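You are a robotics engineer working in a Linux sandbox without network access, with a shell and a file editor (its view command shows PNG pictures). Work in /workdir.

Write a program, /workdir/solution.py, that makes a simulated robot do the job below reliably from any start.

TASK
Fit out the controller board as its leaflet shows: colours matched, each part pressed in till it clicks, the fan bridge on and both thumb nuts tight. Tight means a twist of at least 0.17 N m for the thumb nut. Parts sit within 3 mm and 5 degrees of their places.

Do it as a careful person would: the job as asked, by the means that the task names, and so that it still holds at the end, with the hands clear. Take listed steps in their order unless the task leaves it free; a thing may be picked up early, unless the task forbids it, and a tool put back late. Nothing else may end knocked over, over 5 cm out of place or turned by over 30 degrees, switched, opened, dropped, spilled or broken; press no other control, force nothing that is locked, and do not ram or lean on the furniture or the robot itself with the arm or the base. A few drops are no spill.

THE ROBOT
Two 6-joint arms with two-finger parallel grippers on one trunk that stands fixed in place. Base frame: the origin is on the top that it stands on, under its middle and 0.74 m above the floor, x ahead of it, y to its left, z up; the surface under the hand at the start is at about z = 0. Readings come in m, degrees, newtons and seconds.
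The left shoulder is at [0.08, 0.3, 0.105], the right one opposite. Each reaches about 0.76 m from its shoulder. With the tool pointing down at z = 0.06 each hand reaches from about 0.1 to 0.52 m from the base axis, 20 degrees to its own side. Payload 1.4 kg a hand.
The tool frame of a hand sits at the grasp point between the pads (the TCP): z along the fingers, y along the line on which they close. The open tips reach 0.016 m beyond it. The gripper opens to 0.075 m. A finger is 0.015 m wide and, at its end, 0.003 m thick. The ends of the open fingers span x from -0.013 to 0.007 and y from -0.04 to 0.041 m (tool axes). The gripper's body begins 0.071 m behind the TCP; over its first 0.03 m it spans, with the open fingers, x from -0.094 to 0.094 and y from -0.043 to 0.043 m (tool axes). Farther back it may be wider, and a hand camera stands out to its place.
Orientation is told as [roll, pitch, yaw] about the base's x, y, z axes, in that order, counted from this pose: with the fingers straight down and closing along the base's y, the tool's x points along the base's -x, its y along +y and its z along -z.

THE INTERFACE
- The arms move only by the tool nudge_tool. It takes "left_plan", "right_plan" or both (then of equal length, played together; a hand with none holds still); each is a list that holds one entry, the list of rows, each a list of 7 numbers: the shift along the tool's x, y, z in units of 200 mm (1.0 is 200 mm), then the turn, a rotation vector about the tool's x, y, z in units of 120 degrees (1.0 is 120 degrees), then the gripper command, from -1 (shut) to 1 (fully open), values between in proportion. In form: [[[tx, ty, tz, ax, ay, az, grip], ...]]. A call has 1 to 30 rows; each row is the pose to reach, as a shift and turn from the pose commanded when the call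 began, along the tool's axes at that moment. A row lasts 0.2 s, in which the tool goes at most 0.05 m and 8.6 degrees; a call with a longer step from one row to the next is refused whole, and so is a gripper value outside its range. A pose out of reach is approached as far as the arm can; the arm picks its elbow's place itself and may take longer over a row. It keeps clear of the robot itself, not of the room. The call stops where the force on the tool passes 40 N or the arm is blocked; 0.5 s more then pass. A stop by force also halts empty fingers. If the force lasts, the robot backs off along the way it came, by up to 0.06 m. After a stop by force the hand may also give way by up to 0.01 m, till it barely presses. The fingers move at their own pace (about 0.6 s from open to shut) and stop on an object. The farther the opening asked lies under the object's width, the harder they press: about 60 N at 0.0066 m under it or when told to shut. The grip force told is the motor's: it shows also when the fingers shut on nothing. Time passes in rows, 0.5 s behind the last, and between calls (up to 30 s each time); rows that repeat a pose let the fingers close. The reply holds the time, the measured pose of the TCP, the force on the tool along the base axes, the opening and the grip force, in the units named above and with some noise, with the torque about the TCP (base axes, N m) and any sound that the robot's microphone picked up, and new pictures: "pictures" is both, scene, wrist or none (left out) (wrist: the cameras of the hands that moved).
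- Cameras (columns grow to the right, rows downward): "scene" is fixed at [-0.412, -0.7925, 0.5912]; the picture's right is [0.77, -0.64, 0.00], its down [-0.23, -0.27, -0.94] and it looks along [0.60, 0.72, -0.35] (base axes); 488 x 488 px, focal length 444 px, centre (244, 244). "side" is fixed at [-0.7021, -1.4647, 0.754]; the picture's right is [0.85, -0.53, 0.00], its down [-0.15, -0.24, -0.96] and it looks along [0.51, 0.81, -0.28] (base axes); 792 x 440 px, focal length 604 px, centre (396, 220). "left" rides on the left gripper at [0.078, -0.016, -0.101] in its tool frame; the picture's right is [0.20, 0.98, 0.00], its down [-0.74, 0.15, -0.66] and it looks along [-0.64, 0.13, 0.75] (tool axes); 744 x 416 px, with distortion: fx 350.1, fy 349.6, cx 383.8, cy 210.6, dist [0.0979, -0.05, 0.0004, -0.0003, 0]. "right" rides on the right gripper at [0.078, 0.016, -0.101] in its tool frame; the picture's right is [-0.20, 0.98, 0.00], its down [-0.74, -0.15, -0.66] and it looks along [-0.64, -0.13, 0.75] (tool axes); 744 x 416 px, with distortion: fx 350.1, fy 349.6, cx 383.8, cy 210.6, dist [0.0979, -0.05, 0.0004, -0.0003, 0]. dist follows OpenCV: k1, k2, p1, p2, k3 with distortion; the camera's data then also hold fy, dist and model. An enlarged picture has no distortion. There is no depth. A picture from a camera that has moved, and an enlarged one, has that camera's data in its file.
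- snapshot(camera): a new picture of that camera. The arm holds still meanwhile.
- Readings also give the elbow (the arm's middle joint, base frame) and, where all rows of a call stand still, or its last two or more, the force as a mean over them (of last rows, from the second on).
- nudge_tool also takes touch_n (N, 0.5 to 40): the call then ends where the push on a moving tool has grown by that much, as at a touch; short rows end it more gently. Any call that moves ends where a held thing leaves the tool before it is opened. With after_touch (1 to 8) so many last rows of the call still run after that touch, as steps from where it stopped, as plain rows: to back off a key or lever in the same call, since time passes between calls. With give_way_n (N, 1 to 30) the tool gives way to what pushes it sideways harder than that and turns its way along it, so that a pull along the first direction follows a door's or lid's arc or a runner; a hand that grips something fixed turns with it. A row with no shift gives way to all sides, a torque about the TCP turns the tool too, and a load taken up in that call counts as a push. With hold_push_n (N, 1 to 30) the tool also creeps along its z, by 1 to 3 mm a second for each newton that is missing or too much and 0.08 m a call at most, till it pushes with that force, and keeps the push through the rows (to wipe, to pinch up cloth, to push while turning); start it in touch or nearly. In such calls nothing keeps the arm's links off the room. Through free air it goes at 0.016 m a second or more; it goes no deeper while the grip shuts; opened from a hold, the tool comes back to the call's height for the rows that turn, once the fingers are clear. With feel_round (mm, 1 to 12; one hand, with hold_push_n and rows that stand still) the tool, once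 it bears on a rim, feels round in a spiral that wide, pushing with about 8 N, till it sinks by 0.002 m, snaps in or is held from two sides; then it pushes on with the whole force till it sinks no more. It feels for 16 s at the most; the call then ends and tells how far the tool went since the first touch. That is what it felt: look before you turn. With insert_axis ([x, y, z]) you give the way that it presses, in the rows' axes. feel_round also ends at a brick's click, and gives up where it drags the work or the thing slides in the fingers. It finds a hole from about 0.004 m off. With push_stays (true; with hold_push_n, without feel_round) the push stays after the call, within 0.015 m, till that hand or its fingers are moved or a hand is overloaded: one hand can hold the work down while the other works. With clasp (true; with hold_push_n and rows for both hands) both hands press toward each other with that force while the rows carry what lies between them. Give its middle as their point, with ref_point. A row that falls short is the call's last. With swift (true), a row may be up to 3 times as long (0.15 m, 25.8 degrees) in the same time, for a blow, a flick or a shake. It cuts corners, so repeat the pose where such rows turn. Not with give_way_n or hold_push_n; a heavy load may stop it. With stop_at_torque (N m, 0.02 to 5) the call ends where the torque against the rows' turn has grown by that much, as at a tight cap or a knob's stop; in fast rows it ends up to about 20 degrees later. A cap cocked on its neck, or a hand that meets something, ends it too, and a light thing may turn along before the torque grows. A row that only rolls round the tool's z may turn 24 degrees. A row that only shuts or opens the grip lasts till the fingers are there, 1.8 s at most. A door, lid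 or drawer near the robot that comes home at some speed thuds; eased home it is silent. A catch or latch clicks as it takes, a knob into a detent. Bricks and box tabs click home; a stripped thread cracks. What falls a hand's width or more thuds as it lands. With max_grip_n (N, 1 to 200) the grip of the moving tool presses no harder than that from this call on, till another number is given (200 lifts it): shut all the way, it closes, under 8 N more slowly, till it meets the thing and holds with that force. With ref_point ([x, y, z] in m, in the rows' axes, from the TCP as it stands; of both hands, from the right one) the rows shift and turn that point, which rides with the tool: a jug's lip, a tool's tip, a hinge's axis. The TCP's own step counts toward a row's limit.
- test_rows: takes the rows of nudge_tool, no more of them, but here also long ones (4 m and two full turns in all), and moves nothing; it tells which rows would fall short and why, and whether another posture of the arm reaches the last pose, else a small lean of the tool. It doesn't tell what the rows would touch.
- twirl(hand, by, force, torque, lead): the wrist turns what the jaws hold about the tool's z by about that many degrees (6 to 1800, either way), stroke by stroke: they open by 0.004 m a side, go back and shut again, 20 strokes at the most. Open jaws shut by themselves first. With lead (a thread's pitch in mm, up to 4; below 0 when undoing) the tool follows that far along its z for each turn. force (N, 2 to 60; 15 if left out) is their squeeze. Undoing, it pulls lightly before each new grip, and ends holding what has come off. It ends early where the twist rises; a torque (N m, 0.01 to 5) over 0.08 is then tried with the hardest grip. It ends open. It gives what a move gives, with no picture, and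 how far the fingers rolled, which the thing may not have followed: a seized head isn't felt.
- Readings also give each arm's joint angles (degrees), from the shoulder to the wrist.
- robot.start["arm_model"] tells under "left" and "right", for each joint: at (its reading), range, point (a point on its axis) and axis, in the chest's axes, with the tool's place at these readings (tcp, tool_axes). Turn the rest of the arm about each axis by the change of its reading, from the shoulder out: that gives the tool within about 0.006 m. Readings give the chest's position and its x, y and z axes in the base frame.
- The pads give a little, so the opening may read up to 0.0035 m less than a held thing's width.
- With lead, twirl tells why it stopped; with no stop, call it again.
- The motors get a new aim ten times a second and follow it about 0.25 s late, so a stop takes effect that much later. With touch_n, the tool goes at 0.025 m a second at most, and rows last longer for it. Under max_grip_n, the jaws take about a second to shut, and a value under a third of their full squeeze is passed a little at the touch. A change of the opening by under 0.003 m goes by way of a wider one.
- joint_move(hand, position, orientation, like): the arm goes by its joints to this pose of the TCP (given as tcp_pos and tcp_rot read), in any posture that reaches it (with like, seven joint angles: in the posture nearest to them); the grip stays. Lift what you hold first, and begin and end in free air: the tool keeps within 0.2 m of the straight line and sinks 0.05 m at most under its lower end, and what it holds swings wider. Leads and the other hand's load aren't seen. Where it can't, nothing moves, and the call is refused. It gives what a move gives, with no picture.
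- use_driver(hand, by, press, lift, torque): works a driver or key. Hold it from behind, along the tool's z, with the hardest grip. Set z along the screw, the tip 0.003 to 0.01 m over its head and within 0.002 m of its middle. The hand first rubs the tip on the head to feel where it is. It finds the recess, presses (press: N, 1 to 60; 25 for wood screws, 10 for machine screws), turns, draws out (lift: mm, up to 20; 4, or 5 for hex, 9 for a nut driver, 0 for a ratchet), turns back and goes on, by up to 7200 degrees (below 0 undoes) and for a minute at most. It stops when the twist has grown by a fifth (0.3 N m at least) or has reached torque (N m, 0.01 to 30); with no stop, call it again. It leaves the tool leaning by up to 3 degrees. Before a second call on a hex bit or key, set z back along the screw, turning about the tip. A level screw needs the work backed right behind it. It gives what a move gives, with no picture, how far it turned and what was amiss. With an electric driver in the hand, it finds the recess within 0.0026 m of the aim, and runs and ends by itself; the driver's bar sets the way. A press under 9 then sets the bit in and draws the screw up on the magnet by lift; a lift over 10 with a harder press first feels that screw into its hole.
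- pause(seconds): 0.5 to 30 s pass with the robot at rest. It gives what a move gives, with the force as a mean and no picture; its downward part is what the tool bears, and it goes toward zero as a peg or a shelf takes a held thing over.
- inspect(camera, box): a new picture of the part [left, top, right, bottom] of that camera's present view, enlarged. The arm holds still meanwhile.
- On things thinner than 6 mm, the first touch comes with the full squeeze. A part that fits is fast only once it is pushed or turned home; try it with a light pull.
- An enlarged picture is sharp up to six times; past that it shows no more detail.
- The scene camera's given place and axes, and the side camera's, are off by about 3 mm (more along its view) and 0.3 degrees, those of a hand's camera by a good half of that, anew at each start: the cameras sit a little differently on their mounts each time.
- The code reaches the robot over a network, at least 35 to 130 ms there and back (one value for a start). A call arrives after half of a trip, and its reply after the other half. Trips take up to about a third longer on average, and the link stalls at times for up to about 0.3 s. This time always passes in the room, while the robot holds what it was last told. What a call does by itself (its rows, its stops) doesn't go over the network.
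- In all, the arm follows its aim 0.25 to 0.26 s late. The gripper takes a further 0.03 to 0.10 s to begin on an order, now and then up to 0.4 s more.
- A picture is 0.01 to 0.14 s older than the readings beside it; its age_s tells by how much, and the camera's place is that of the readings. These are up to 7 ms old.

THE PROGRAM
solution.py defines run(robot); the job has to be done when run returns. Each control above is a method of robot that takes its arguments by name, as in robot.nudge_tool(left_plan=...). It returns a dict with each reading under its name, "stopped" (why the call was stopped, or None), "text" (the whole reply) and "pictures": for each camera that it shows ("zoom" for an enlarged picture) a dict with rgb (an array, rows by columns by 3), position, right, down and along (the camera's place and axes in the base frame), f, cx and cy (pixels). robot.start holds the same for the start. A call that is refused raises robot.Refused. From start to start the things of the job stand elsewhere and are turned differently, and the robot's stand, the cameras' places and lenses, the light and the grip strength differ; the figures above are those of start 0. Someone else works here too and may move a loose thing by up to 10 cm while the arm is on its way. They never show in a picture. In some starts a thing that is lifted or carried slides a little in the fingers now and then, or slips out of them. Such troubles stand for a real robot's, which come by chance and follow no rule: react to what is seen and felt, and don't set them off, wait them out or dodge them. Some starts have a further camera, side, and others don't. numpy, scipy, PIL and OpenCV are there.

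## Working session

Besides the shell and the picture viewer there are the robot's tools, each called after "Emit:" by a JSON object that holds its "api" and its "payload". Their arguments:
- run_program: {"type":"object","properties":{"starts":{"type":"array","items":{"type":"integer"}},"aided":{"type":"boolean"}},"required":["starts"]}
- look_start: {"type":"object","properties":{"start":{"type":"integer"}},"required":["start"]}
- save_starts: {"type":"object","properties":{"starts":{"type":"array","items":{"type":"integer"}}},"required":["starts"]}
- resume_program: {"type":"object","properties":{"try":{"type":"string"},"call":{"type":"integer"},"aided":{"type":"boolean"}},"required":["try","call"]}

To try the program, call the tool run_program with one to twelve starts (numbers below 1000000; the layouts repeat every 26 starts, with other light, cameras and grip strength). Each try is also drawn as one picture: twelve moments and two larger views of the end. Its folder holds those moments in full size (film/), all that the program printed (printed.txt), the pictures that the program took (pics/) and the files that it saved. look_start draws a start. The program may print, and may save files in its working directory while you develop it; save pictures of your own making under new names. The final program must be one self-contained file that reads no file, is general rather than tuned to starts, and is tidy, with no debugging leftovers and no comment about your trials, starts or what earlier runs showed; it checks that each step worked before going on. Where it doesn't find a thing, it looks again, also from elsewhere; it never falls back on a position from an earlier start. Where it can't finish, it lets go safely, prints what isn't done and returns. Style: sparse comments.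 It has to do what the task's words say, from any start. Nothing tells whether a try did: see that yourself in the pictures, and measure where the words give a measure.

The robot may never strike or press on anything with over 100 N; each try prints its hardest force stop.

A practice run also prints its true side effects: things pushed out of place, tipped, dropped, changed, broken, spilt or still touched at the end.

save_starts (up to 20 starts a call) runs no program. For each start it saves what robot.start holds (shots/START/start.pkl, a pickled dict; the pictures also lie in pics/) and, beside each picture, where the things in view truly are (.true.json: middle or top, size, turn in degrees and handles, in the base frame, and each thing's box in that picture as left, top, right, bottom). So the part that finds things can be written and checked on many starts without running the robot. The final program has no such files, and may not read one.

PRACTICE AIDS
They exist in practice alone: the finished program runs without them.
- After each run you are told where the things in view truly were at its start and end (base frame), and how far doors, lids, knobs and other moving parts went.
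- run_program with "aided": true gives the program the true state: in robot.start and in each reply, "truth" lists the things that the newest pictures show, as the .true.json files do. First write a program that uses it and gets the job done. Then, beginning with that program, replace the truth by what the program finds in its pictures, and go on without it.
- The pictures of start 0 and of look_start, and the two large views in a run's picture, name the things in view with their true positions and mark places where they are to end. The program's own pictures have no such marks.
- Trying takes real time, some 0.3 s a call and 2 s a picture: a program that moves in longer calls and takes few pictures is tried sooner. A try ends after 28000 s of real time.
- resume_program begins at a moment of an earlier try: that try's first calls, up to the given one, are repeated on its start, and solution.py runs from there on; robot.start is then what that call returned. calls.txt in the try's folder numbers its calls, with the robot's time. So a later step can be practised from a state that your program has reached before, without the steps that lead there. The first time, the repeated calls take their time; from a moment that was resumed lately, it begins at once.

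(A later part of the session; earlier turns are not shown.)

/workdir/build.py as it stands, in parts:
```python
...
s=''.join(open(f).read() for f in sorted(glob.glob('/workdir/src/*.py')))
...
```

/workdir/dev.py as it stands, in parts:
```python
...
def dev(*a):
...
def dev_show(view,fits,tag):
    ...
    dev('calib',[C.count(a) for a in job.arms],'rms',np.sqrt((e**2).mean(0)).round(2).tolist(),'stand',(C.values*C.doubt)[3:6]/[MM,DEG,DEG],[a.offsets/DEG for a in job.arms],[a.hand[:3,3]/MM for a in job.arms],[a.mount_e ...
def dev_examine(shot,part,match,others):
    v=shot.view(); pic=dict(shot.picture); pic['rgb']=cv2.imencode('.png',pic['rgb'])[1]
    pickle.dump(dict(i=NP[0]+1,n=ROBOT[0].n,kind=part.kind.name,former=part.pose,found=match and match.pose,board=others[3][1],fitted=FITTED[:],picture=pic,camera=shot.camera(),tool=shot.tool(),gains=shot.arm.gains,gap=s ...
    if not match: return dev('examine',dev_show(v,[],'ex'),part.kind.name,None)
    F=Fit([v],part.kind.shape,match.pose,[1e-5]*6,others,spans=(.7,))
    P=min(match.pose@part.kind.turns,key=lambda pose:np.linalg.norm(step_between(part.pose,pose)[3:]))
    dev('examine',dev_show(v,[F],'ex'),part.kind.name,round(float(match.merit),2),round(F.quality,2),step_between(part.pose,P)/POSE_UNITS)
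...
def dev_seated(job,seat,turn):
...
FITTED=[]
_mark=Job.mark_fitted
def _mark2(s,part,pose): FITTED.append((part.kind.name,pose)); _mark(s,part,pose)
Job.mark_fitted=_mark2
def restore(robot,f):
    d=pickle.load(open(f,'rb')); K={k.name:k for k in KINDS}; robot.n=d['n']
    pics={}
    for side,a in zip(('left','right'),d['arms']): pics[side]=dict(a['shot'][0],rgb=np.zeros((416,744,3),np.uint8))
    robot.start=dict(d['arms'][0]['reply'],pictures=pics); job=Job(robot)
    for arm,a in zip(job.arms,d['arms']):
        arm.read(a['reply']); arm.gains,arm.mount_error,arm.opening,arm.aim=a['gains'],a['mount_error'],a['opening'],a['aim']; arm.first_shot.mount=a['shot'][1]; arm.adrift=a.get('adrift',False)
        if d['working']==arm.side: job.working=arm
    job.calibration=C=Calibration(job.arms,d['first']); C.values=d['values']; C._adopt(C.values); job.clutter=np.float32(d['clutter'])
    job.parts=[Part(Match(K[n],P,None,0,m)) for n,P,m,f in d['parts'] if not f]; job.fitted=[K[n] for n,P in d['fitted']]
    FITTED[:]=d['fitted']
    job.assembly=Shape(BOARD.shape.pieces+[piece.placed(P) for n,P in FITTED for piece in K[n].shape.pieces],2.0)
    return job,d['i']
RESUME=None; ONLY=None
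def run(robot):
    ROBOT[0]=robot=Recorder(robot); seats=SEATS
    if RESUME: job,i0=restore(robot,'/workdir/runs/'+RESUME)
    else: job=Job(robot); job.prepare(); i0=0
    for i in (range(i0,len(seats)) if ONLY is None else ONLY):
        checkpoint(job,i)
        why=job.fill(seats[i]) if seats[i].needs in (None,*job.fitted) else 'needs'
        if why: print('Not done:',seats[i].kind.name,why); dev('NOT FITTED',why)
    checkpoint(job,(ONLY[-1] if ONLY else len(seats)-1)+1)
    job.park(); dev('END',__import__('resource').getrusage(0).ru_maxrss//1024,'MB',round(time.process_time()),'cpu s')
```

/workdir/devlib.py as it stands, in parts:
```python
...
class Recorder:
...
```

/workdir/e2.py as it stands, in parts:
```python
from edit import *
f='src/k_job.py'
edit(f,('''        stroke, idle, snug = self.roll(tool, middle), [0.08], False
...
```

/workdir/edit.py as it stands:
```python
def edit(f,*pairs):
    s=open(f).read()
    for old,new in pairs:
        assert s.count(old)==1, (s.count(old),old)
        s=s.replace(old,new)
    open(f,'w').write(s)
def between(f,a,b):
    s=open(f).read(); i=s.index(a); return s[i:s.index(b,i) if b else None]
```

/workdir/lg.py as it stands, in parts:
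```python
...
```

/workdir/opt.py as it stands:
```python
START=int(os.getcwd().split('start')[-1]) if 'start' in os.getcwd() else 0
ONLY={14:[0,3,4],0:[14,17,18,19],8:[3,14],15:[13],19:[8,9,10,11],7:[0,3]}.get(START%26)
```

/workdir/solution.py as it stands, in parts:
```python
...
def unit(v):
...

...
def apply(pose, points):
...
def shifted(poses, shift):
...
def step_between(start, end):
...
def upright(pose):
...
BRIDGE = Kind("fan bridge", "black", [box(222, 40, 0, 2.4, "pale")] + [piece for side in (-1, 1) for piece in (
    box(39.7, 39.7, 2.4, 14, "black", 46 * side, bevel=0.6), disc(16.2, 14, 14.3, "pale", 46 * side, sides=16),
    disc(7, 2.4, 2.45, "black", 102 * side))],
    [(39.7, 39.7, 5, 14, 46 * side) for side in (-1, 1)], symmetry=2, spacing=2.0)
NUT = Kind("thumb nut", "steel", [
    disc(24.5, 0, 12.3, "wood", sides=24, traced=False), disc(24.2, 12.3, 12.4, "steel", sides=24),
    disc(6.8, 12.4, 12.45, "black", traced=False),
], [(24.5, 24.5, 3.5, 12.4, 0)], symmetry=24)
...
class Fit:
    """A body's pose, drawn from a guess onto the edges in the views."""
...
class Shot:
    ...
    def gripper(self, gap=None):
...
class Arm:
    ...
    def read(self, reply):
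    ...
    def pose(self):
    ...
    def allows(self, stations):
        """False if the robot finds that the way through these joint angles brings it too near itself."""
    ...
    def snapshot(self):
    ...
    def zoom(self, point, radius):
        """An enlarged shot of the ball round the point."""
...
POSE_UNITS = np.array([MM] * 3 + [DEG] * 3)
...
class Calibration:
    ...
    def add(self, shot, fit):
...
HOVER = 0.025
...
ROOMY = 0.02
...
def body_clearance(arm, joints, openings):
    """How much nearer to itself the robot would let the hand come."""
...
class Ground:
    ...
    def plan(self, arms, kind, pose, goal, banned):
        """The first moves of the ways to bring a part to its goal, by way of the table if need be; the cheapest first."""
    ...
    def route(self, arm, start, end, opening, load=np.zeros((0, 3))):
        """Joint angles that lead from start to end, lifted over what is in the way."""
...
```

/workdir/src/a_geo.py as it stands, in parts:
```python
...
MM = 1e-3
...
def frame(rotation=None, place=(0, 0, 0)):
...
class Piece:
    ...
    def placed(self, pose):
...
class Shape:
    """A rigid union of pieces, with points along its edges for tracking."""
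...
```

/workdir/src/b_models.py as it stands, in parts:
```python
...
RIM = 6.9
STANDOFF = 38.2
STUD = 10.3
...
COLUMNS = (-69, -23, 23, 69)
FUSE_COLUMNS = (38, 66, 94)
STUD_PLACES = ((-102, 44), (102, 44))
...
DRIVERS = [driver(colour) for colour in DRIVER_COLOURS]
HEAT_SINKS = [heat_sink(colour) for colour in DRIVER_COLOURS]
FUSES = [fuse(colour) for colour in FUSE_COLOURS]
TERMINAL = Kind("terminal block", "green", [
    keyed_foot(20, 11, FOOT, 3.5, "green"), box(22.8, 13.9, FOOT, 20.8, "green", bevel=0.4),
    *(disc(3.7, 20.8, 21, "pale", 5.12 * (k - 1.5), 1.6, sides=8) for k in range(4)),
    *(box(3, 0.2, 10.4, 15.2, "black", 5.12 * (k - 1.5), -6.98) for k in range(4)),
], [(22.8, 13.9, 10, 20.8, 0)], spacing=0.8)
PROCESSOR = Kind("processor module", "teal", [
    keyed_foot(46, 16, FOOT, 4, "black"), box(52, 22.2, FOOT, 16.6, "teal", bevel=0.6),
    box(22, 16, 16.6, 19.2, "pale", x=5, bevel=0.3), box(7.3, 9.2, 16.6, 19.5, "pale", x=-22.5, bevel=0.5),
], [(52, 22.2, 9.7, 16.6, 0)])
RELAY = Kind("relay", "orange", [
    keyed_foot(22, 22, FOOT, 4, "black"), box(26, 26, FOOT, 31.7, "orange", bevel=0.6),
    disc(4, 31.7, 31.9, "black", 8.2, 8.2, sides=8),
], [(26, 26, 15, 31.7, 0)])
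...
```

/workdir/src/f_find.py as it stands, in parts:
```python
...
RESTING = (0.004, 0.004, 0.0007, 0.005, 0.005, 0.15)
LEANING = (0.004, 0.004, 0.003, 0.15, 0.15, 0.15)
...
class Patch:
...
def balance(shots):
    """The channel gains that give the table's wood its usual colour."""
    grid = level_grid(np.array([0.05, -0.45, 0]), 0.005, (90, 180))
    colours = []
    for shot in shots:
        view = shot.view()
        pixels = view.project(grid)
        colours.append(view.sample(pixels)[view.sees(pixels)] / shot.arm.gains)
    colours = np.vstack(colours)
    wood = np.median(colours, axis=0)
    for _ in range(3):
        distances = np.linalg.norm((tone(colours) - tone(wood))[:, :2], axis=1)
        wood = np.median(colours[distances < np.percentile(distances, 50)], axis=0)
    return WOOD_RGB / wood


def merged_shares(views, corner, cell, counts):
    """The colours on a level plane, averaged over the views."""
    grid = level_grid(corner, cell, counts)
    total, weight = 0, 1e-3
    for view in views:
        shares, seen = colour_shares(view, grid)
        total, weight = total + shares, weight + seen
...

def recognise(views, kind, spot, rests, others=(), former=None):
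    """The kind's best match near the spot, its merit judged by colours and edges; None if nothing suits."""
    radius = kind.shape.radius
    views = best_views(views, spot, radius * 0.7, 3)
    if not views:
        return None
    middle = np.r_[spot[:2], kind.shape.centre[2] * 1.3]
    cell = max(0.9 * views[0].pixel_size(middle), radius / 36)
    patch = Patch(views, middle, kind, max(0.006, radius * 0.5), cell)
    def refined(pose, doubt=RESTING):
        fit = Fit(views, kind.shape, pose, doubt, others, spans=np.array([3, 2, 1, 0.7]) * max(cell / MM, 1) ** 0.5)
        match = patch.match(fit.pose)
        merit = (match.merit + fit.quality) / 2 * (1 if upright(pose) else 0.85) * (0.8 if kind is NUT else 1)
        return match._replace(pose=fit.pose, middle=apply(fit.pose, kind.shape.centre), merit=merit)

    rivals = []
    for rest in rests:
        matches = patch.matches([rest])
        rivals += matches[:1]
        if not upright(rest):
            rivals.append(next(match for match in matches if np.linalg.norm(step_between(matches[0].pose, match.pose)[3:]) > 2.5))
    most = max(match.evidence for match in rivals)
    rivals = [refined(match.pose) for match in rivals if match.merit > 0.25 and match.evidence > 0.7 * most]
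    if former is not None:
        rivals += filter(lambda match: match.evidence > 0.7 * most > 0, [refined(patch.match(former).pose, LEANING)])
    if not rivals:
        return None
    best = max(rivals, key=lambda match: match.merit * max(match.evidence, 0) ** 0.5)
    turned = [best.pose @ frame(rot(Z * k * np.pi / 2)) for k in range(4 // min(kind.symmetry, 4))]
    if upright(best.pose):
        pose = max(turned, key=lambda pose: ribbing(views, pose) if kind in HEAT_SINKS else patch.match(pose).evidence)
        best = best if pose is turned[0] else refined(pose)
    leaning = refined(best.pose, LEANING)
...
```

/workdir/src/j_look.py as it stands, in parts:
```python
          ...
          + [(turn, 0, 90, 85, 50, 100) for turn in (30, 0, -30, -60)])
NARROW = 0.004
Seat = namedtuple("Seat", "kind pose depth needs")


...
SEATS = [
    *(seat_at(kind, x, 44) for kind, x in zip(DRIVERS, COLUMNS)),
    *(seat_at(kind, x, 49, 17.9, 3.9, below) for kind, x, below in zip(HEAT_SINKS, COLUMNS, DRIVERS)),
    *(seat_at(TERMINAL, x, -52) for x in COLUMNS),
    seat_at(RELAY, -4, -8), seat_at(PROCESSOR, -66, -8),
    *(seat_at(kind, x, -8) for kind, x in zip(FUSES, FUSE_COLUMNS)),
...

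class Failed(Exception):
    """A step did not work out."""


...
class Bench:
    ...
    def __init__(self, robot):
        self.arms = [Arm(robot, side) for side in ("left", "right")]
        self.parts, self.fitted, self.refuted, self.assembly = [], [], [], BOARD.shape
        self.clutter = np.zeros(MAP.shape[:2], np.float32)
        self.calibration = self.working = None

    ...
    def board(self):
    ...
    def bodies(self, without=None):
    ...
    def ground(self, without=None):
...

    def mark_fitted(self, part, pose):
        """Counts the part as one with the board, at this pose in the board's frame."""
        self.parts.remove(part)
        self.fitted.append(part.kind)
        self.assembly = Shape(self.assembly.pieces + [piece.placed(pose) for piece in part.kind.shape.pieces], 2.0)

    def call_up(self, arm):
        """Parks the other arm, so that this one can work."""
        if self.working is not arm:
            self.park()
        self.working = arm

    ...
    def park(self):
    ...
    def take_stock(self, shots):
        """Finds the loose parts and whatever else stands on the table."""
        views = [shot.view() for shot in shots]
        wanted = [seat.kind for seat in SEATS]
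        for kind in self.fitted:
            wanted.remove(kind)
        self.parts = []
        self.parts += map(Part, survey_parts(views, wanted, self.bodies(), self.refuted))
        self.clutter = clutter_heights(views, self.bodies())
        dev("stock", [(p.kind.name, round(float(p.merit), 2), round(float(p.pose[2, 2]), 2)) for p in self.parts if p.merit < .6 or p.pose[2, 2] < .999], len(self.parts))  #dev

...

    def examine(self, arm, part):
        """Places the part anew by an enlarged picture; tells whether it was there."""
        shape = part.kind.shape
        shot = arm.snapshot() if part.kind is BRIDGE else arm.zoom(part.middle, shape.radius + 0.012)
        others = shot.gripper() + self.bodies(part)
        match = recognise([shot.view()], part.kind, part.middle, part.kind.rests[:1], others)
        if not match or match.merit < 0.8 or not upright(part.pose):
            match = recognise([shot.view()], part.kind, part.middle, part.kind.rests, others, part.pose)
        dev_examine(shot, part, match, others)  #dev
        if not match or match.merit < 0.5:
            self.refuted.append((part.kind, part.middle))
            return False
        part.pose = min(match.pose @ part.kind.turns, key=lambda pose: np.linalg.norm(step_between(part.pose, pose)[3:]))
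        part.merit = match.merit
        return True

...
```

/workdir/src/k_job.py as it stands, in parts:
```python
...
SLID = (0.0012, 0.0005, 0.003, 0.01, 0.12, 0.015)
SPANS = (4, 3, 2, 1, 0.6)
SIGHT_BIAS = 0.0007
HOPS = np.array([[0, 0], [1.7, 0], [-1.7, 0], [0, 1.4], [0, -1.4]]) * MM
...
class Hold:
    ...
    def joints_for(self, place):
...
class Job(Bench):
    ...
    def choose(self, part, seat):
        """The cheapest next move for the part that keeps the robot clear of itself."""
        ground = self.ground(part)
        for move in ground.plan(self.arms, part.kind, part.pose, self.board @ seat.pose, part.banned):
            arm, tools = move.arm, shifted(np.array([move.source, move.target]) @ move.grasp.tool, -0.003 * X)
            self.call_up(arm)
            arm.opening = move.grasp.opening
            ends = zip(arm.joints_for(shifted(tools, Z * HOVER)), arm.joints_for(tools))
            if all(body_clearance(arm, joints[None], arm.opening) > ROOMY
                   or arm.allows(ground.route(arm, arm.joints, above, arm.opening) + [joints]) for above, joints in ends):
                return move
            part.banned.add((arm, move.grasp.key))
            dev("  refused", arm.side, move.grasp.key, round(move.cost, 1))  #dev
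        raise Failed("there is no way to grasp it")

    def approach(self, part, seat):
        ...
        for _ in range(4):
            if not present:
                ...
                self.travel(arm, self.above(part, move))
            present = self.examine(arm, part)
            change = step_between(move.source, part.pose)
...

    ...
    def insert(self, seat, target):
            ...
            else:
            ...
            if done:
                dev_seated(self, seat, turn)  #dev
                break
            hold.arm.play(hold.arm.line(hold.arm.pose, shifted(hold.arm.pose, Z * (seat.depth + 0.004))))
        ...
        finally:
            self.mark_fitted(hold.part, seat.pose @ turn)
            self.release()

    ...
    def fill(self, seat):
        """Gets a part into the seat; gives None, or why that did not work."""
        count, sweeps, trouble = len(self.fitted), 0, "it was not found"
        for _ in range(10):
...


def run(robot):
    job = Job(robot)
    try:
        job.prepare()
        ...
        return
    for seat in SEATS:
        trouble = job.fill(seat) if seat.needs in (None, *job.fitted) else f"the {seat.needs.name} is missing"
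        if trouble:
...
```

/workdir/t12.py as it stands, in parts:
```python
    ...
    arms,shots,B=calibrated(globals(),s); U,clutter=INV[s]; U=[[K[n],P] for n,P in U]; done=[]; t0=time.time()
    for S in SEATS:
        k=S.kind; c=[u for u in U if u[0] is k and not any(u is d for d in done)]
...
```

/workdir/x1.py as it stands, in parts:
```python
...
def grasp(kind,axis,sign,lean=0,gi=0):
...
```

```bash
cd /workdir && cat > e3.py <<'E'
from edit import *
f='src/f_find.py'
edit(f,('''        match = patch.match(fit.pose)
        merit = (match.merit + fit.quality) / 2 * (1 if upright(pose) else 0.85) * (0.8 if kind is NUT else 1)
        return match._replace(pose=fit.pose, middle=apply(fit.pose, kind.shape.centre), merit=merit)
''','''        match, pose = patch.match(fit.pose), above_table(kind, fit.pose, views[0])
        merit = (match.merit + fit.quality) / 2 * (1 if upright(pose) else 0.85) * (0.8 if kind is NUT else 1)
        return match._replace(pose=pose, middle=apply(pose, kind.shape.centre), merit=merit)
'''),
('[refined(patch.match(former).pose, LEANING)]','[refined(patch.match(former).pose)]'),
('''def recognise(''','''def above_table(kind, pose, view):
    """The pose, drawn toward the camera as far as it lies under the table's top."""
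    sight = unit(view.pose[:3, 3] - pose[:3, 3])
    return shifted(pose, sight / max(sight[2], 0.5) * max(-apply(pose, kind.shape.corners)[:, 2].min(), 0))


def recognise('''))
f='src/j_look.py'
edit(f,(between(f,'    def examine(','        dev_examine'),'''    def examine(self, arm, part, follow=False):
        """Places the part anew by an enlarged picture, first by following its edges if so told; tells whether it was there."""
        kind = part.kind
        shot = arm.snapshot() if kind is BRIDGE else arm.zoom(part.middle, kind.shape.radius + 0.012)
        view, others = shot.view(), shot.gripper() + self.bodies(part)
        if follow:
            fit = Fit([view], kind.shape, part.pose, RESTING, others, SPANS)
            dev("follow", dev_show(view, [fit], "fo"), fit.quality, step_between(part.pose, fit.pose) / POSE_UNITS)  #dev
            if fit.quality > 0.7:
                part.pose = above_table(kind, fit.pose, view)
                return True
        match = recognise([view], kind, part.middle, kind.rests[:1], others)
        if not match or match.merit < 0.8 or not upright(part.pose):
            match = recognise([view], kind, part.middle, kind.rests, others, part.pose)
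'''),('match.pose @ part.kind.turns','match.pose @ kind.turns'),('self.refuted.append((part.kind,','self.refuted.append((kind,'),
('NARROW = 0.004\n','NARROW = 0.004\nSPANS = (4, 3, 2, 1, 0.6)\n'))
f='src/k_job.py'
edit(f,('SPANS = (4, 3, 2, 1, 0.6)\n',''),('present = self.examine(arm, part)','present = self.examine(arm, part, follow=not upright(part.pose))'),
('                dev_seated(self, seat, turn)  #dev\n',''),
(between(f,'        for move in ground.plan(','        raise Failed("there is no way to grasp it")'),'''        for _ in range(3):
            for move in ground.plan(self.arms, part.kind, part.pose, self.board @ seat.pose, part.banned):
                arm, tools = move.arm, shifted(np.array([move.source, move.target]) @ move.grasp.tool, -0.003 * X)
                self.call_up(arm)
                arm.opening = move.grasp.opening
                ends = zip(arm.joints_for(shifted(tools, Z * HOVER)), arm.joints_for(tools))
                if all(body_clearance(arm, joints[None], arm.opening) > ROOMY
                       or arm.allows(ground.route(arm, arm.joints, above, arm.opening) + [joints]) for above, joints in ends):
                    return move
                part.banned.add((arm, move.grasp.key))
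                dev("  refused", arm.side, move.grasp.key, round(move.cost, 1))  #dev
'''),
(between(f,'    for seat in SEATS:\n        trouble',None),'''    troubles = dict.fromkeys(range(len(SEATS)))
    for stage in (range(len(SEATS) - 3), range(len(SEATS) - 3, len(SEATS))):
        for index in (*stage, *stage):
            if index in troubles:
                dev_checkpoint(job, index)  #dev
                troubles[index] = job.fill(SEATS[index])
                if not troubles[index]:
                    del troubles[index]
    for index, trouble in troubles.items():
        print(f"Not done: {SEATS[index].kind.name} ({trouble}).")
    with contextlib.suppress(Halted):
        job.park()
'''),
('''        count, sweeps, trouble = len''','''        if seat.needs not in (None, *self.fitted):
            return f"the {seat.needs.name} is missing"
        count, sweeps, trouble = len'''))
edit('dev.py',('def run(robot):\n    ROBOT[0]=robot=Recorder(robot); seats=SEATS\n','''dev_checkpoint=checkpoint; whole_run=run
def run(robot):
    ROBOT[0]=robot=Recorder(robot); seats=SEATS
    if ONLY is None and not RESUME:
        whole_run(robot); return dev('END',len(FITTED),'fitted',__import__('resource').getrusage(0).ru_maxrss//1024,'MB',round(time.process_time()),'cpu s')
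'''),("job.fill(seats[i]) if seats[i].needs in (None,*job.fitted) else 'needs'","job.fill(seats[i])"))
E
python e3.py; echo 'ONLY=None' > opt.py; python build.py dev.py opt.py; python -c "import ast;ast.parse(open('solution.py').read())"; sed -n '/def fill/,$p' src/k_job.py; free -m
```

```text
2029 lines
    def fill(self, seat):
        """Gets a part into the seat; gives None, or why that did not work."""
        if seat.needs not in (None, *self.fitted):
            return f"the {seat.needs.name} is missing"
        count, sweeps, trouble = len(self.fitted), 0, "it was not found"
        for _ in range(10):
            loose = [part for part in self.parts if part.kind is seat.kind]
            try:
                if loose:
                    part = min(loose, key=lambda part: (len(part.banned), part.middle @ self.board[:3, 0]))
                    move = self.approach(part, seat)
                    self.pick(part, move)
                    if move.final:
                        return self.insert(seat, move.target)
                    self.set_down(move.target)
                elif sweeps < 2:
                    sweeps += 1
                    self.take_stock(self.sweep())
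            except (Failed, Halted) as error:
                dev("TROUBLE", seat.kind.name, repr(error))  #dev
                trouble = str(error)
                self.recover()
                if len(self.fitted) > count:
                    break
        return trouble


def run(robot):
    job = Job(robot)
    try:
        job.prepare()
    except (Failed, Halted) as error:
        print(f"Nothing is fitted: {error}.")
        return
    troubles = dict.fromkeys(range(len(SEATS)))
    for stage in (range(len(SEATS) - 3), range(len(SEATS) - 3, len(SEATS))):
        for index in (*stage, *stage):
            if index in troubles:
                dev_checkpoint(job, index)  #dev
                troubles[index] = job.fill(SEATS[index])
                if not troubles[index]:
                    del troubles[index]
    for index, trouble in troubles.items():
        print(f"Not done: {SEATS[index].kind.name} ({trouble}).")
    with contextlib.suppress(Halted):
        job.park()
               total        used        free      shared  buff/cache   available
Mem:            3984         351        3534          13         327        3633
Swap:              0           0           0
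```

```bash
cd /workdir && cat > e4.py <<'E'
from edit import *
f='src/j_look.py'
edit(f,(between(f,'Seat = namedtuple','class Failed'),'''

class Seat:
    """A place on the board for a kind of part, and how deep its socket is, given in mm."""

    def __init__(self, kind, x, y, z=0.0, depth=RIM, needs=None):
        self.kind, self.pose, self.depth, self.needs = kind, frame(place=np.array([x, y, z]) * MM), depth * MM, needs


DRIVER_SEATS = [Seat(kind, x, 44) for kind, x in zip(DRIVERS, COLUMNS)]
PART_SEATS = [
    *DRIVER_SEATS,
    *(Seat(kind, x, 49, 17.9, 3.9, below) for kind, x, below in zip(HEAT_SINKS, COLUMNS, DRIVER_SEATS)),
    *(Seat(TERMINAL, x, -52) for x in COLUMNS),
    Seat(RELAY, -4, -8), Seat(PROCESSOR, -66, -8),
    *(Seat(kind, x, -8) for kind, x in zip(FUSES, FUSE_COLUMNS)),
]
BRIDGE_SEAT = Seat(BRIDGE, 0, 44, STANDOFF, STUD)
TOP_SEATS = [BRIDGE_SEAT, *(Seat(NUT, x, y, STANDOFF + STUD - 2.3, 2.3, BRIDGE_SEAT) for x, y in STUD_PLACES)]


'''),
('self.parts, self.fitted, self.refuted','self.parts, self.filled, self.refuted'),
(between(f,'    def mark_fitted','    def call_up'),'''    def mark_fitted(self, part, seat, turn):
        """Counts the part as one with the board."""
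        self.parts.remove(part)
        self.filled.append(seat)
        self.assembly = Shape(self.assembly.pieces + [piece.placed(seat.pose @ turn) for piece in part.kind.shape.pieces], 2.0)

'''),
('''        wanted = [seat.kind for seat in SEATS]
        for kind in self.fitted:
            wanted.remove(kind)
''','''        wanted = [seat.kind for seat in PART_SEATS + TOP_SEATS if seat not in self.filled]
'''))
f='src/k_job.py'
edit(f,('self.mark_fitted(hold.part, seat.pose @ turn)','self.mark_fitted(hold.part, seat, turn)'),
('''(None, *self.fitted):
            return f"the {seat.needs.name} is missing"
        count, sweeps, trouble = len(self.fitted), 0, "it was not found"''','''(None, *self.filled):
            return f"the {seat.needs.kind.name} is missing"
        sweeps, trouble = 0, "it was not found"'''),
('if len(self.fitted) > count:','if seat in self.filled:'),
(between(f,'    troubles = dict','    with contextlib.suppress(Halted):\n        job.park'),'''    troubles = {}
    for seat in 2 * PART_SEATS + 2 * TOP_SEATS:
        if seat not in job.filled:
            dev_checkpoint(job, SEATS.index(seat))  #dev
            troubles[seat] = job.fill(seat)
    for seat, trouble in troubles.items():
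        if trouble:
            print(f"Not done: {seat.kind.name} ({trouble}).")
'''))
edit('dev.py',('def _mark2(s,part,pose): FITTED.append((part.kind.name,pose)); _mark(s,part,pose)','SEATS=PART_SEATS+TOP_SEATS\ndef _mark2(s,part,seat,turn): FITTED.append((part.kind.name,seat.pose@turn)); _mark(s,part,seat,turn)'),
("job.fitted=[K[n] for n,P in d['fitted']]","job.filled=[s for s in SEATS if any(np.allclose(P[:3,3],s.pose[:3,3]) for n,P in d['fitted'])]"))
edit('t12.py',('for S in SEATS','for S in PART_SEATS+TOP_SEATS'))
E
python e4.py; python build.py dev.py opt.py; grep -n "fitted\|SEATS" src/*.py | cut -c1-150; python -c "
import sys; sys.path.insert(0,'.'); import solution; print(len(solution.SEATS))"
```

```text
2029 lines
src/j_look.py:19:DRIVER_SEATS = [Seat(kind, x, 44) for kind, x in zip(DRIVERS, COLUMNS)]
src/j_look.py:20:PART_SEATS = [
src/j_look.py:21:    *DRIVER_SEATS,
src/j_look.py:22:    *(Seat(kind, x, 49, 17.9, 3.9, below) for kind, x, below in zip(HEAT_SINKS, COLUMNS, DRIVER_SEATS)),
src/j_look.py:28:TOP_SEATS = [BRIDGE_SEAT, *(Seat(NUT, x, y, STANDOFF + STUD - 2.3, 2.3, BRIDGE_SEAT) for x, y in STUD_PLACES)]
src/j_look.py:67:    def mark_fitted(self, part, seat, turn):
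src/j_look.py:128:        wanted = [seat.kind for seat in PART_SEATS + TOP_SEATS if seat not in self.filled]
src/k_job.py:282:            self.mark_fitted(hold.part, seat, turn)
src/k_job.py:333:        print(f"Nothing is fitted: {error}.")
src/k_job.py:336:    for seat in 2 * PART_SEATS + 2 * TOP_SEATS:
src/k_job.py:338:            dev_checkpoint(job, SEATS.index(seat))  #dev
20
```

Emit:
{"api": "run_program", "payload": {"starts": [78,29,30,31,59,60]}}

```text
start 78: the program ran to its end; ended at 1527 s after 648 calls; force stops 0; side effects: none; picture: runs/028_start78/film.png
truly, at the start (base frame, m): fan bridge middle [0.482, -0.095, 0.007], turned -80.0 degrees; red driver module middle [0.343, 0.108, 0.011], turned 56.0 degrees; red heat sink middle [0.132, -0.008, 0.009], turned 78.0 degrees; blue driver module middle [0.181, -0.225, 0.011], turned 56.0 degrees; blue heat sink middle [0.113, 0.11, 0.009], turned -151.0 degrees; yellow driver module middle [0.498, 0.196, 0.011], turned 128.0 degrees; yellow heat sink middle [0.438, 0.126, 0.009], turned 13.0 degrees; purple driver module middle [0.261, 0.064, 0.011], turned 99.0 degrees; purple heat sink middle [0.192, 0.105, 0.009], turned 91.0 degrees; terminal block middle [0.127, -0.086, 0.011], turned -100.0 degrees; terminal block middle [0.229, 0.006, 0.011], turned 126.0 degrees; terminal block middle [0.168, -0.109, 0.011], turned -132.0 degrees; terminal block middle [0.236, -0.247, 0.011], turned -32.0 degrees; processor module middle [0.439, 0.197, 0.01], turned 89.0 degrees; relay middle [0.401, -0.292, 0.016], turned 31.0 degrees; red fuse middle [0.302, -0.242, 0.005], turned 179.0 degrees
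truly, at the end (base frame, m): fan bridge middle [0.367, -0.099, 0.057], turned 90.0 degrees; red driver module middle [0.367, -0.031, 0.023], turned -90.0 degrees; red heat sink middle [0.372, -0.031, 0.039], turned 90.0 degrees; blue driver module middle [0.367, -0.077, 0.024], turned -90.0 degrees; yellow driver module middle [0.367, -0.123, 0.023], turned -90.0 degrees; yellow heat sink middle [0.372, -0.123, 0.039], turned -89.0 degrees; purple driver module middle [0.367, -0.169, 0.023], turned -90.0 degrees; terminal block middle [0.271, -0.077, 0.023], turned -90.0 degrees; terminal block middle [0.271, -0.031, 0.023], turned -90.0 degrees; terminal block middle [0.271, -0.123, 0.023], turned -90.0 degrees; terminal block middle [0.271, -0.169, 0.023], turned -90.0 degrees; processor module middle [0.315, -0.034, 0.022], turned -90.0 degrees; relay middle [0.315, -0.096, 0.028], turned -90.0 degrees; red fuse middle [0.315, -0.138, 0.026], turned -90.0 degrees; blue fuse middle [0.315, -0.166, 0.026], turned -90.0 degrees; yellow fuse middle [0.315, -0.194, 0.026], turned 90.0 degrees

start 29: the program ran to its end; ended at 1394 s after 566 calls; force stops 0; side effects: none; picture: runs/028_start29/film.png
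truly, at the start (base frame, m): fan bridge middle [0.432, -0.077, 0.007], turned -97.0 degrees; red driver module middle [0.503, 0.047, 0.011], turned 175.0 degrees; red heat sink middle [0.331, 0.193, 0.009], turned -163.0 degrees; blue driver module middle [0.221, 0.006, 0.011], turned -159.0 degrees; blue heat sink middle [0.389, 0.161, 0.009], turned 130.0 degrees; yellow driver module middle [0.255, 0.082, 0.011], turned 50.0 degrees; yellow heat sink middle [0.225, -0.105, 0.009], turned 46.0 degrees; purple driver module middle [0.164, 0.02, 0.011], turned 43.0 degrees; purple heat sink middle [0.168, -0.036, 0.009], turned -23.0 degrees; terminal block middle [0.153, -0.249, 0.011], turned 175.0 degrees; terminal block middle [0.21, -0.188, 0.011], turned 133.0 degrees; terminal block middle [0.375, -0.406, 0.011], turned -144.0 degrees; terminal block middle [0.233, -0.274, 0.011], turned -85.0 degrees; processor module middle [0.475, 0.123, 0.01], turned 136.0 degrees; relay middle [0.465, -0.357, 0.016], turned 85.0 degrees; red fuse middle [0.357, -0.278, 0.015], turned 68.0 degrees
truly, at the end (base frame, m): fan bridge middle [0.367, -0.101, 0.057], turned -90.0 degrees; red driver module middle [0.367, -0.031, 0.023], turned -90.0 degrees; blue driver module middle [0.367, -0.077, 0.023], turned -90.0 degrees; yellow driver module middle [0.367, -0.123, 0.023], turned -90.0 degrees; yellow heat sink middle [0.372, -0.123, 0.039], turned 90.0 degrees; purple driver module middle [0.367, -0.169, 0.023], turned -90.0 degrees; purple heat sink middle [0.372, -0.169, 0.039], turned -90.0 degrees; terminal block middle [0.271, -0.077, 0.023], turned -89.0 degrees; terminal block middle [0.271, -0.031, 0.023], turned -90.0 degrees; terminal block middle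 [0.271, -0.169, 0.023], turned -89.0 degrees; terminal block middle [0.271, -0.123, 0.023], turned -90.0 degrees; processor module middle [0.315, -0.034, 0.022], turned -90.0 degrees; relay middle [0.315, -0.096, 0.028], turned -89.0 degrees; red fuse middle [0.315, -0.138, 0.026], turned 90.0 degrees; blue fuse middle [0.315, -0.166, 0.026], turned 90.0 degrees; yellow fuse middle [0.315, -0.194, 0.026], turned -90.0 degrees

start 30: the program ran to its end; ended at 1488 s after 613 calls; force stops 0; side effects: none; picture: runs/028_start30/film.png
truly, at the start (base frame, m): fan bridge middle [0.439, -0.07, 0.007], turned -88.0 degrees; red driver module middle [0.463, 0.135, 0.011], turned -118.0 degrees; blue driver module middle [0.507, -0.001, 0.011], turned -82.0 degrees; blue heat sink middle [0.288, 0.127, 0.009], turned 76.0 degrees; yellow driver module middle [0.506, 0.054, 0.011], turned 83.0 degrees; yellow heat sink middle [0.379, 0.211, 0.009], turned -176.0 degrees; purple driver module middle [0.215, -0.056, 0.011], turned -1.0 degrees; purple heat sink middle [0.177, -0.167, 0.009], turned 169.0 degrees; terminal block middle [0.393, -0.301, 0.011], turned -8.0 degrees; terminal block middle [0.132, -0.151, 0.011], turned 15.0 degrees; terminal block middle [0.226, -0.193, 0.011], turned 36.0 degrees; terminal block middle [0.516, -0.181, 0.011], turned -20.0 degrees; processor module middle [0.389, 0.095, 0.01], turned 41.0 degrees; relay middle [0.41, -0.261, 0.016], turned -172.0 degrees; red fuse middle [0.55, -0.366, 0.015], turned 0.0 degrees; blue fuse middle [0.231, -0.125, 0.005], turned -2.0 degrees
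truly, at the end (base frame, m): fan bridge middle [0.367, -0.099, 0.057], turned -90.0 degrees; red driver module middle [0.367, -0.031, 0.023], turned -90.0 degrees; blue driver module middle [0.367, -0.077, 0.023], turned -90.0 degrees; blue heat sink middle [0.372, -0.077, 0.039], turned -90.0 degrees; yellow driver module middle [0.367, -0.123, 0.023], turned -90.0 degrees; purple driver module middle [0.367, -0.169, 0.023], turned -90.0 degrees; purple heat sink middle [0.372, -0.169, 0.039], turned 90.0 degrees; terminal block middle [0.271, -0.169, 0.023], turned -89.0 degrees; terminal block middle [0.271, -0.031, 0.023], turned -90.0 degrees; terminal block middle [0.271, -0.123, 0.023], turned -90.0 degrees; terminal block middle [0.271, -0.077, 0.023], turned -90.0 degrees; processor module middle [0.315, -0.034, 0.022], turned -90.0 degrees; relay middle [0.315, -0.096, 0.028], turned -90.0 degrees; red fuse middle [0.315, -0.138, 0.026], turned 90.0 degrees; blue fuse middle [0.315, -0.166, 0.026], turned 90.0 degrees; yellow fuse middle [0.315, -0.194, 0.026], turned -90.0 degrees

start 31: the program ran to its end; ended at 1406 s after 589 calls; force stops 0; side effects: none; picture: runs/028_start31/film.png
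truly, at the start (base frame, m): fan bridge middle [0.473, 0.132, 0.007], turned -75.0 degrees; red driver module middle [0.371, 0.283, 0.011], turned -158.0 degrees; red heat sink middle [0.506, 0.313, 0.009], turned 105.0 degrees; blue driver module middle [0.309, -0.078, 0.011], turned -59.0 degrees; blue heat sink middle [0.294, 0.401, 0.009], turned -99.0 degrees; yellow driver module middle [0.18, 0.333, 0.011], turned 89.0 degrees; yellow heat sink middle [0.29, 0.267, 0.009], turned -28.0 degrees; purple driver module middle [0.153, 0.048, 0.011], turned 53.0 degrees; purple heat sink middle [0.149, 0.258, 0.009], turned 123.0 degrees; terminal block middle [0.402, -0.06, 0.011], turned 157.0 degrees; terminal block middle [0.564, -0.159, 0.011], turned -121.0 degrees; terminal block middle [0.21, 0.077, 0.011], turned -19.0 degrees; terminal block middle [0.217, -0.01, 0.011], turned 57.0 degrees; processor module middle [0.458, -0.124, 0.01], turned -155.0 degrees; relay middle [0.45, 0.386, 0.016], turned -47.0 degrees; red fuse middle [0.174, -0.032, 0.015], turned -33.0 degrees
truly, at the end (base frame, m): fan bridge middle [0.366, 0.099, 0.057], turned -90.0 degrees; red driver module middle [0.367, 0.169, 0.023], turned -90.0 degrees; blue driver module middle [0.367, 0.123, 0.023], turned -90.0 degrees; yellow driver module middle [0.367, 0.077, 0.023], turned -90.0 degrees; yellow heat sink middle [0.372, 0.077, 0.039], turned -90.0 degrees; purple driver module middle [0.367, 0.031, 0.023], turned -90.0 degrees; purple heat sink middle [0.372, 0.031, 0.039], turned 90.0 degrees; terminal block middle [0.271, 0.077, 0.023], turned -90.0 degrees; terminal block middle [0.271, 0.031, 0.023], turned -90.0 degrees; terminal block middle [0.271, 0.169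, 0.023], turned -90.0 degrees; terminal block middle [0.271, 0.123, 0.023], turned -90.0 degrees; processor module middle [0.315, 0.166, 0.022], turned -90.0 degrees; relay middle [0.315, 0.104, 0.028], turned -90.0 degrees; red fuse middle [0.315, 0.062, 0.026], turned 90.0 degrees; blue fuse middle [0.315, 0.034, 0.026], turned -90.0 degrees; yellow fuse middle [0.315, 0.006, 0.026], turned 90.0 degrees

start 59: the program ran to its end; ended at 1601 s after 661 calls; force stops 0; side effects: none; picture: runs/028_start59/film.png
truly, at the start (base frame, m): fan bridge middle [0.448, 0.1, 0.007], turned -90.0 degrees; red heat sink middle [0.264, 0.29, 0.009], turned 16.0 degrees; blue driver module middle [0.507, 0.254, 0.011], turned 132.0 degrees; blue heat sink middle [0.415, 0.345, 0.009], turned 78.0 degrees; yellow driver module middle [0.516, 0.081, 0.011], turned -2.0 degrees; yellow heat sink middle [0.287, 0.246, 0.009], turned 46.0 degrees; purple driver module middle [0.17, 0.287, 0.011], turned 163.0 degrees; purple heat sink middle [0.508, 0.191, 0.009], turned -21.0 degrees; terminal block middle [0.501, -0.076, 0.011], turned -166.0 degrees; terminal block middle [0.371, -0.055, 0.011], turned 64.0 degrees; terminal block middle [0.14, 0.062, 0.011], turned 113.0 degrees; terminal block middle [0.435, -0.069, 0.011], turned -81.0 degrees; processor module middle [0.445, 0.268, 0.01], turned -1.0 degrees; relay middle [0.498, -0.02, 0.016], turned -174.0 degrees; red fuse middle [0.181, -0.155, 0.015], turned -16.0 degrees; blue fuse middle [0.099, 0.018, 0.015], turned 124.0 degrees
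truly, at the end (base frame, m): fan bridge middle [0.366, 0.101, 0.057], turned -90.0 degrees; red driver module middle [0.367, 0.169, 0.023], turned -90.0 degrees; red heat sink middle [0.372, 0.169, 0.039], turned -90.0 degrees; blue driver module middle [0.367, 0.123, 0.023], turned -90.0 degrees; blue heat sink middle [0.372, 0.123, 0.039], turned 91.0 degrees; yellow driver module middle [0.367, 0.077, 0.023], turned -90.0 degrees; yellow heat sink middle [0.372, 0.077, 0.039], turned 90.0 degrees; purple driver module middle [0.367, 0.031, 0.023], turned -90.0 degrees; purple heat sink middle [0.372, 0.031, 0.039], turned -90.0 degrees; terminal block middle [0.271, 0.031, 0.023], turned -90.0 degrees; terminal block middle [0.271, 0.123, 0.023], turned -90.0 degrees; terminal block middle [0.271, 0.169, 0.023], turned -90.0 degrees; terminal block middle [0.271, 0.077, 0.023], turned -90.0 degrees; processor module middle [0.315, 0.166, 0.022], turned -90.0 degrees; relay middle [0.315, 0.104, 0.028], turned -90.0 degrees; red fuse middle [0.315, 0.062, 0.026], turned -91.0 degrees

start 60: the program ran to its end; ended at 1284 s after 521 calls; force stops 0; side effects: none; picture: runs/028_start60/film.png
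truly, at the start (base frame, m): fan bridge middle [0.442, 0.295, 0.007], turned -93.0 degrees; red driver module middle [0.219, 0.572, 0.011], turned -81.0 degrees; red heat sink middle [0.179, 0.322, 0.009], turned 180.0 degrees; blue driver module middle [0.222, 0.267, 0.011], turned -87.0 degrees; blue heat sink middle [0.26, 0.492, 0.009], turned 46.0 degrees; yellow driver module middle [0.138, 0.505, 0.011], turned -88.0 degrees; purple driver module middle [0.126, 0.388, 0.011], turned -101.0 degrees; purple heat sink middle [0.402, 0.548, 0.009], turned -73.0 degrees; terminal block middle [0.432, 0.078, 0.011], turned 35.0 degrees; terminal block middle [0.157, 0.234, 0.011], turned 157.0 degrees; terminal block middle [0.502, 0.033, 0.011], turned 128.0 degrees; terminal block middle [0.415, 0.12, 0.011], turned -120.0 degrees; processor module middle [0.384, 0.445, 0.01], turned -84.0 degrees; relay middle [0.502, 0.386, 0.016], turned -141.0 degrees; red fuse middle [0.359, 0.069, 0.019], turned -112.0 degrees; blue fuse middle [0.382, 0.166, 0.015], turned -146.0 degrees
truly, at the end (base frame, m): fan bridge middle [0.368, 0.3, 0.057], turned 90.0 degrees; red driver module middle [0.367, 0.369, 0.023], turned -90.0 degrees; red heat sink middle [0.372, 0.369, 0.039], turned 90.0 degrees; blue driver module middle [0.367, 0.323, 0.023], turned -90.0 degrees; yellow driver module middle [0.367, 0.277, 0.023], turned -90.0 degrees; purple driver module middle [0.367, 0.231, 0.023], turned -90.0 degrees; terminal block middle [0.271, 0.277, 0.023], turned -90.0 degrees; terminal block middle [0.271, 0.369, 0.023], turned -90.0 degrees; terminal block middle [0.271, 0.231, 0.023], turned -90.0 degrees; terminal block middle [0.271, 0.323, 0.023], turned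 -90.0 degrees; processor module middle [0.315, 0.366, 0.022], turned -90.0 degrees; relay middle [0.315, 0.304, 0.028], turned -90.0 degrees; red fuse middle [0.315, 0.262, 0.027], turned -90.0 degrees; blue fuse middle [0.315, 0.234, 0.026], turned -90.0 degrees; yellow fuse middle [0.315, 0.206, 0.026], turned 90.0 degrees; thumb nut middle [0.367, 0.198, 0.06], turned -165.0 degrees
```

```bash
cd /workdir; python lg.py 028 | grep -v "refused\|calib" | cut -c1-150 | head -90; cat > nut.py <<'E'
import sys,glob,re
for d in sorted(glob.glob(f'/workdir/runs/{sys.argv[1]}*')):
    out=[]; 
    for l in open(d+'/log.txt'):
        t=l.split('] ',1)[-1].split()
        if t[0]=='pull': out.append(f'| pull {float(t[2]):.1f}')
        if t[0]=='stop': out.append('STOP' if 'torque' in l else 'LEFT')
        if t[0]=='twist' and t[1]=='3': out.append(t[2])
        if t[0]=='twist' and t[1]!='3' and float(t[2])>.16: out.append('*'+t[2])
    print(d[14:],*out)
E
python nut.py 028; ls runs/028_start78 | grep -v "^fit\|^ck"; cat runs/028_start78/printed.txt
```

```text
== 028_start29
[78 133s 342] stock [('fan bridge', 0.58, 1.0), ('terminal block', 0.59, -1.0), ('terminal block', 0.58, 1.0)] 20
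[84 181s 360] TROUBLE red driver module Failed('the fingers met something')
[201 454s 536] examine 18 terminal block 1.01 0.9 [  0.8   0.2  -0.4  -0.    0.1 171.6]
[219 499s 570] examine 21 terminal block 1.01 0.91 [ -0.9   0.1 -21.3 177.  -24.3   1. ]
[248 561s 608] examine 26 terminal block 1.05 0.97 [   3.2    2.8    0.    -0.    -0.  -179.4]
[566 1394s 1142] END 20 fitted 387 MB 140 cpu s
== 028_start30
[78 136s 354] stock [('blue fuse', 0.73, 0.0)] 20
[111 247s 420] plan yellow driver module left (0, 0, 1, -20, 0, 0) final False cost 4.3
[325 744s 725] plan blue fuse left (0, 1, 1, -55, 0, 0) final False cost 5.2
[613 1488s 1215] END 20 fitted 403 MB 148 cpu s
== 028_start31
[78 128s 343] stock [('thumb nut', 0.58, 1.0)] 20
[194 401s 512] plan purple heat sink left (0, 0, -1, 10, 0, 0) final False cost 3.5
[261 553s 613] plan terminal block right (0, 1, 1, -20, 0, 0) final False cost 4.8
[263 560s 616] examine 25 terminal block 1.01 0.9 [  2.2   2.3   0.1  -0.1   0.1 179.7]
[350 762s 732] sight 37 0.39 58 0.89 888 inhand [-0.7  0.2  0.   0.1  1.1  0.1] host [-0.4 -1.2  0.2 -0.  -0.1 -0.1]
[589 1406s 1169] END 20 fitted 398 MB 142 cpu s
== 028_start59
[78 131s 332] stock [] 20
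[82 169s 349] plan red driver module left (0, 1, 1, 35, -10, -1) final False cost 6.5
[111 238s 399] plan blue driver module left (0, 0, 1, -30, 0, 0) final False cost 4.8
[140 309s 445] examine 9 yellow driver module None
[142 316s 450] found again [484.9 129.7  10.9] 0.8285 1.0
[142 316s 450] TROUBLE yellow driver module Failed('it is not where it was')
[166 351s 476] plan purple driver module left (0, 0, 1, 20, 0, 0) final False cost 4.0
[275 602s 635] examine 30 terminal block 1.05 0.97 [ -1.6   0.7  -0.3  -0.1  -0.1 173.5]
[306 676s 676] examine 35 relay 1.0 0.88 [  2.4  -0.6   0.   -0.    0.  -86.7]
[661 1601s 1261] END 20 fitted 391 MB 149 cpu s
== 028_start60
[77 133s 315] stock [('thumb nut', 0.59, 1.0)] 20
[120 255s 392] plan purple driver module left (0, 0, -1, 20, 0, 0) final True cost 15.1
[174 370s 466] sight 14 0.34 70 0.92 761 inhand [ 0.2  0.2 -0.1  0.  -0.1  0.1] host [-0.9 -0.3 -0.5  0.1 -0.   0. ]
[254 553s 586] examine 25 relay 0.92 0.79 [  0.5  -0.3  -0.    0.    0.  -90.4]
[521 1284s 1081] END 20 fitted 404 MB 126 cpu s
== 028_start78
[79 131s 358] stock [('red fuse', 0.79, -0.0), ('blue heat sink', 0.54, 1.0)] 20
[113 247s 424] plan yellow driver module left (0, 1, -1, -10, 0, 0) final False cost 3.9
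[133 292s 450] TROUBLE yellow driver module Failed('the fingers met something')
[165 363s 495] examine 12 red heat sink 1.04 0.94 [ 1.7  2.   0.2  0.1  0.  12.3]
[185 403s 522] examine 16 blue heat sink None
[188 413s 530] found again [112.1 163.6   8.5] 0.9663 1.0
[188 413s 530] TROUBLE blue heat sink Failed('it is not where it was')
[229 504s 592] examine 23 purple heat sink 0.95 0.77 [ 1.3  0.2  0.5 -0.   0.  14.7]
[325 729s 728] plan red fuse right (0, 1, -1, 105, 0, 0) final False cost 10.9
[341 759s 748] plan red fuse right (0, 1, 1, -55, 0, 0) final False cost 5.2
[403 904s 839] TROUBLE fan bridge Failed('the fingers met something')
[648 1527s 1265] END 20 fitted 393 MB 160 cpu s
028_start29 | pull 1.5 STOP 0.26 0.44 | pull 1.2 STOP 0.29 0.3 0.38
028_start30 | pull 1.3 STOP 0.23 0.32 0.3 0.36 | pull 1.3 STOP 0.3 0.35 0.31
028_start31 | pull 0.8 STOP 0.41 | pull 1.9 STOP 0.25 0.38 0.36 0.37
028_start59 | pull 1.0 STOP 0.24 0.4 | pull 1.4 STOP 0.26 0.31 0.37 0.39
028_start60 | pull 1.0 STOP 0.33 0.39 | pull 0.9 STOP 0.24 0.31 0.4
028_start78 | pull 1.4 STOP 0.22 0.25 0.27 0.31 0.32 0.49 | pull 1.1 STOP 0.34 0.32 0.43
calls.txt
examines.pkl
film
film.png
log.txt
pics
printed.txt
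replies.pkl
sights.pkl
solution.py
```

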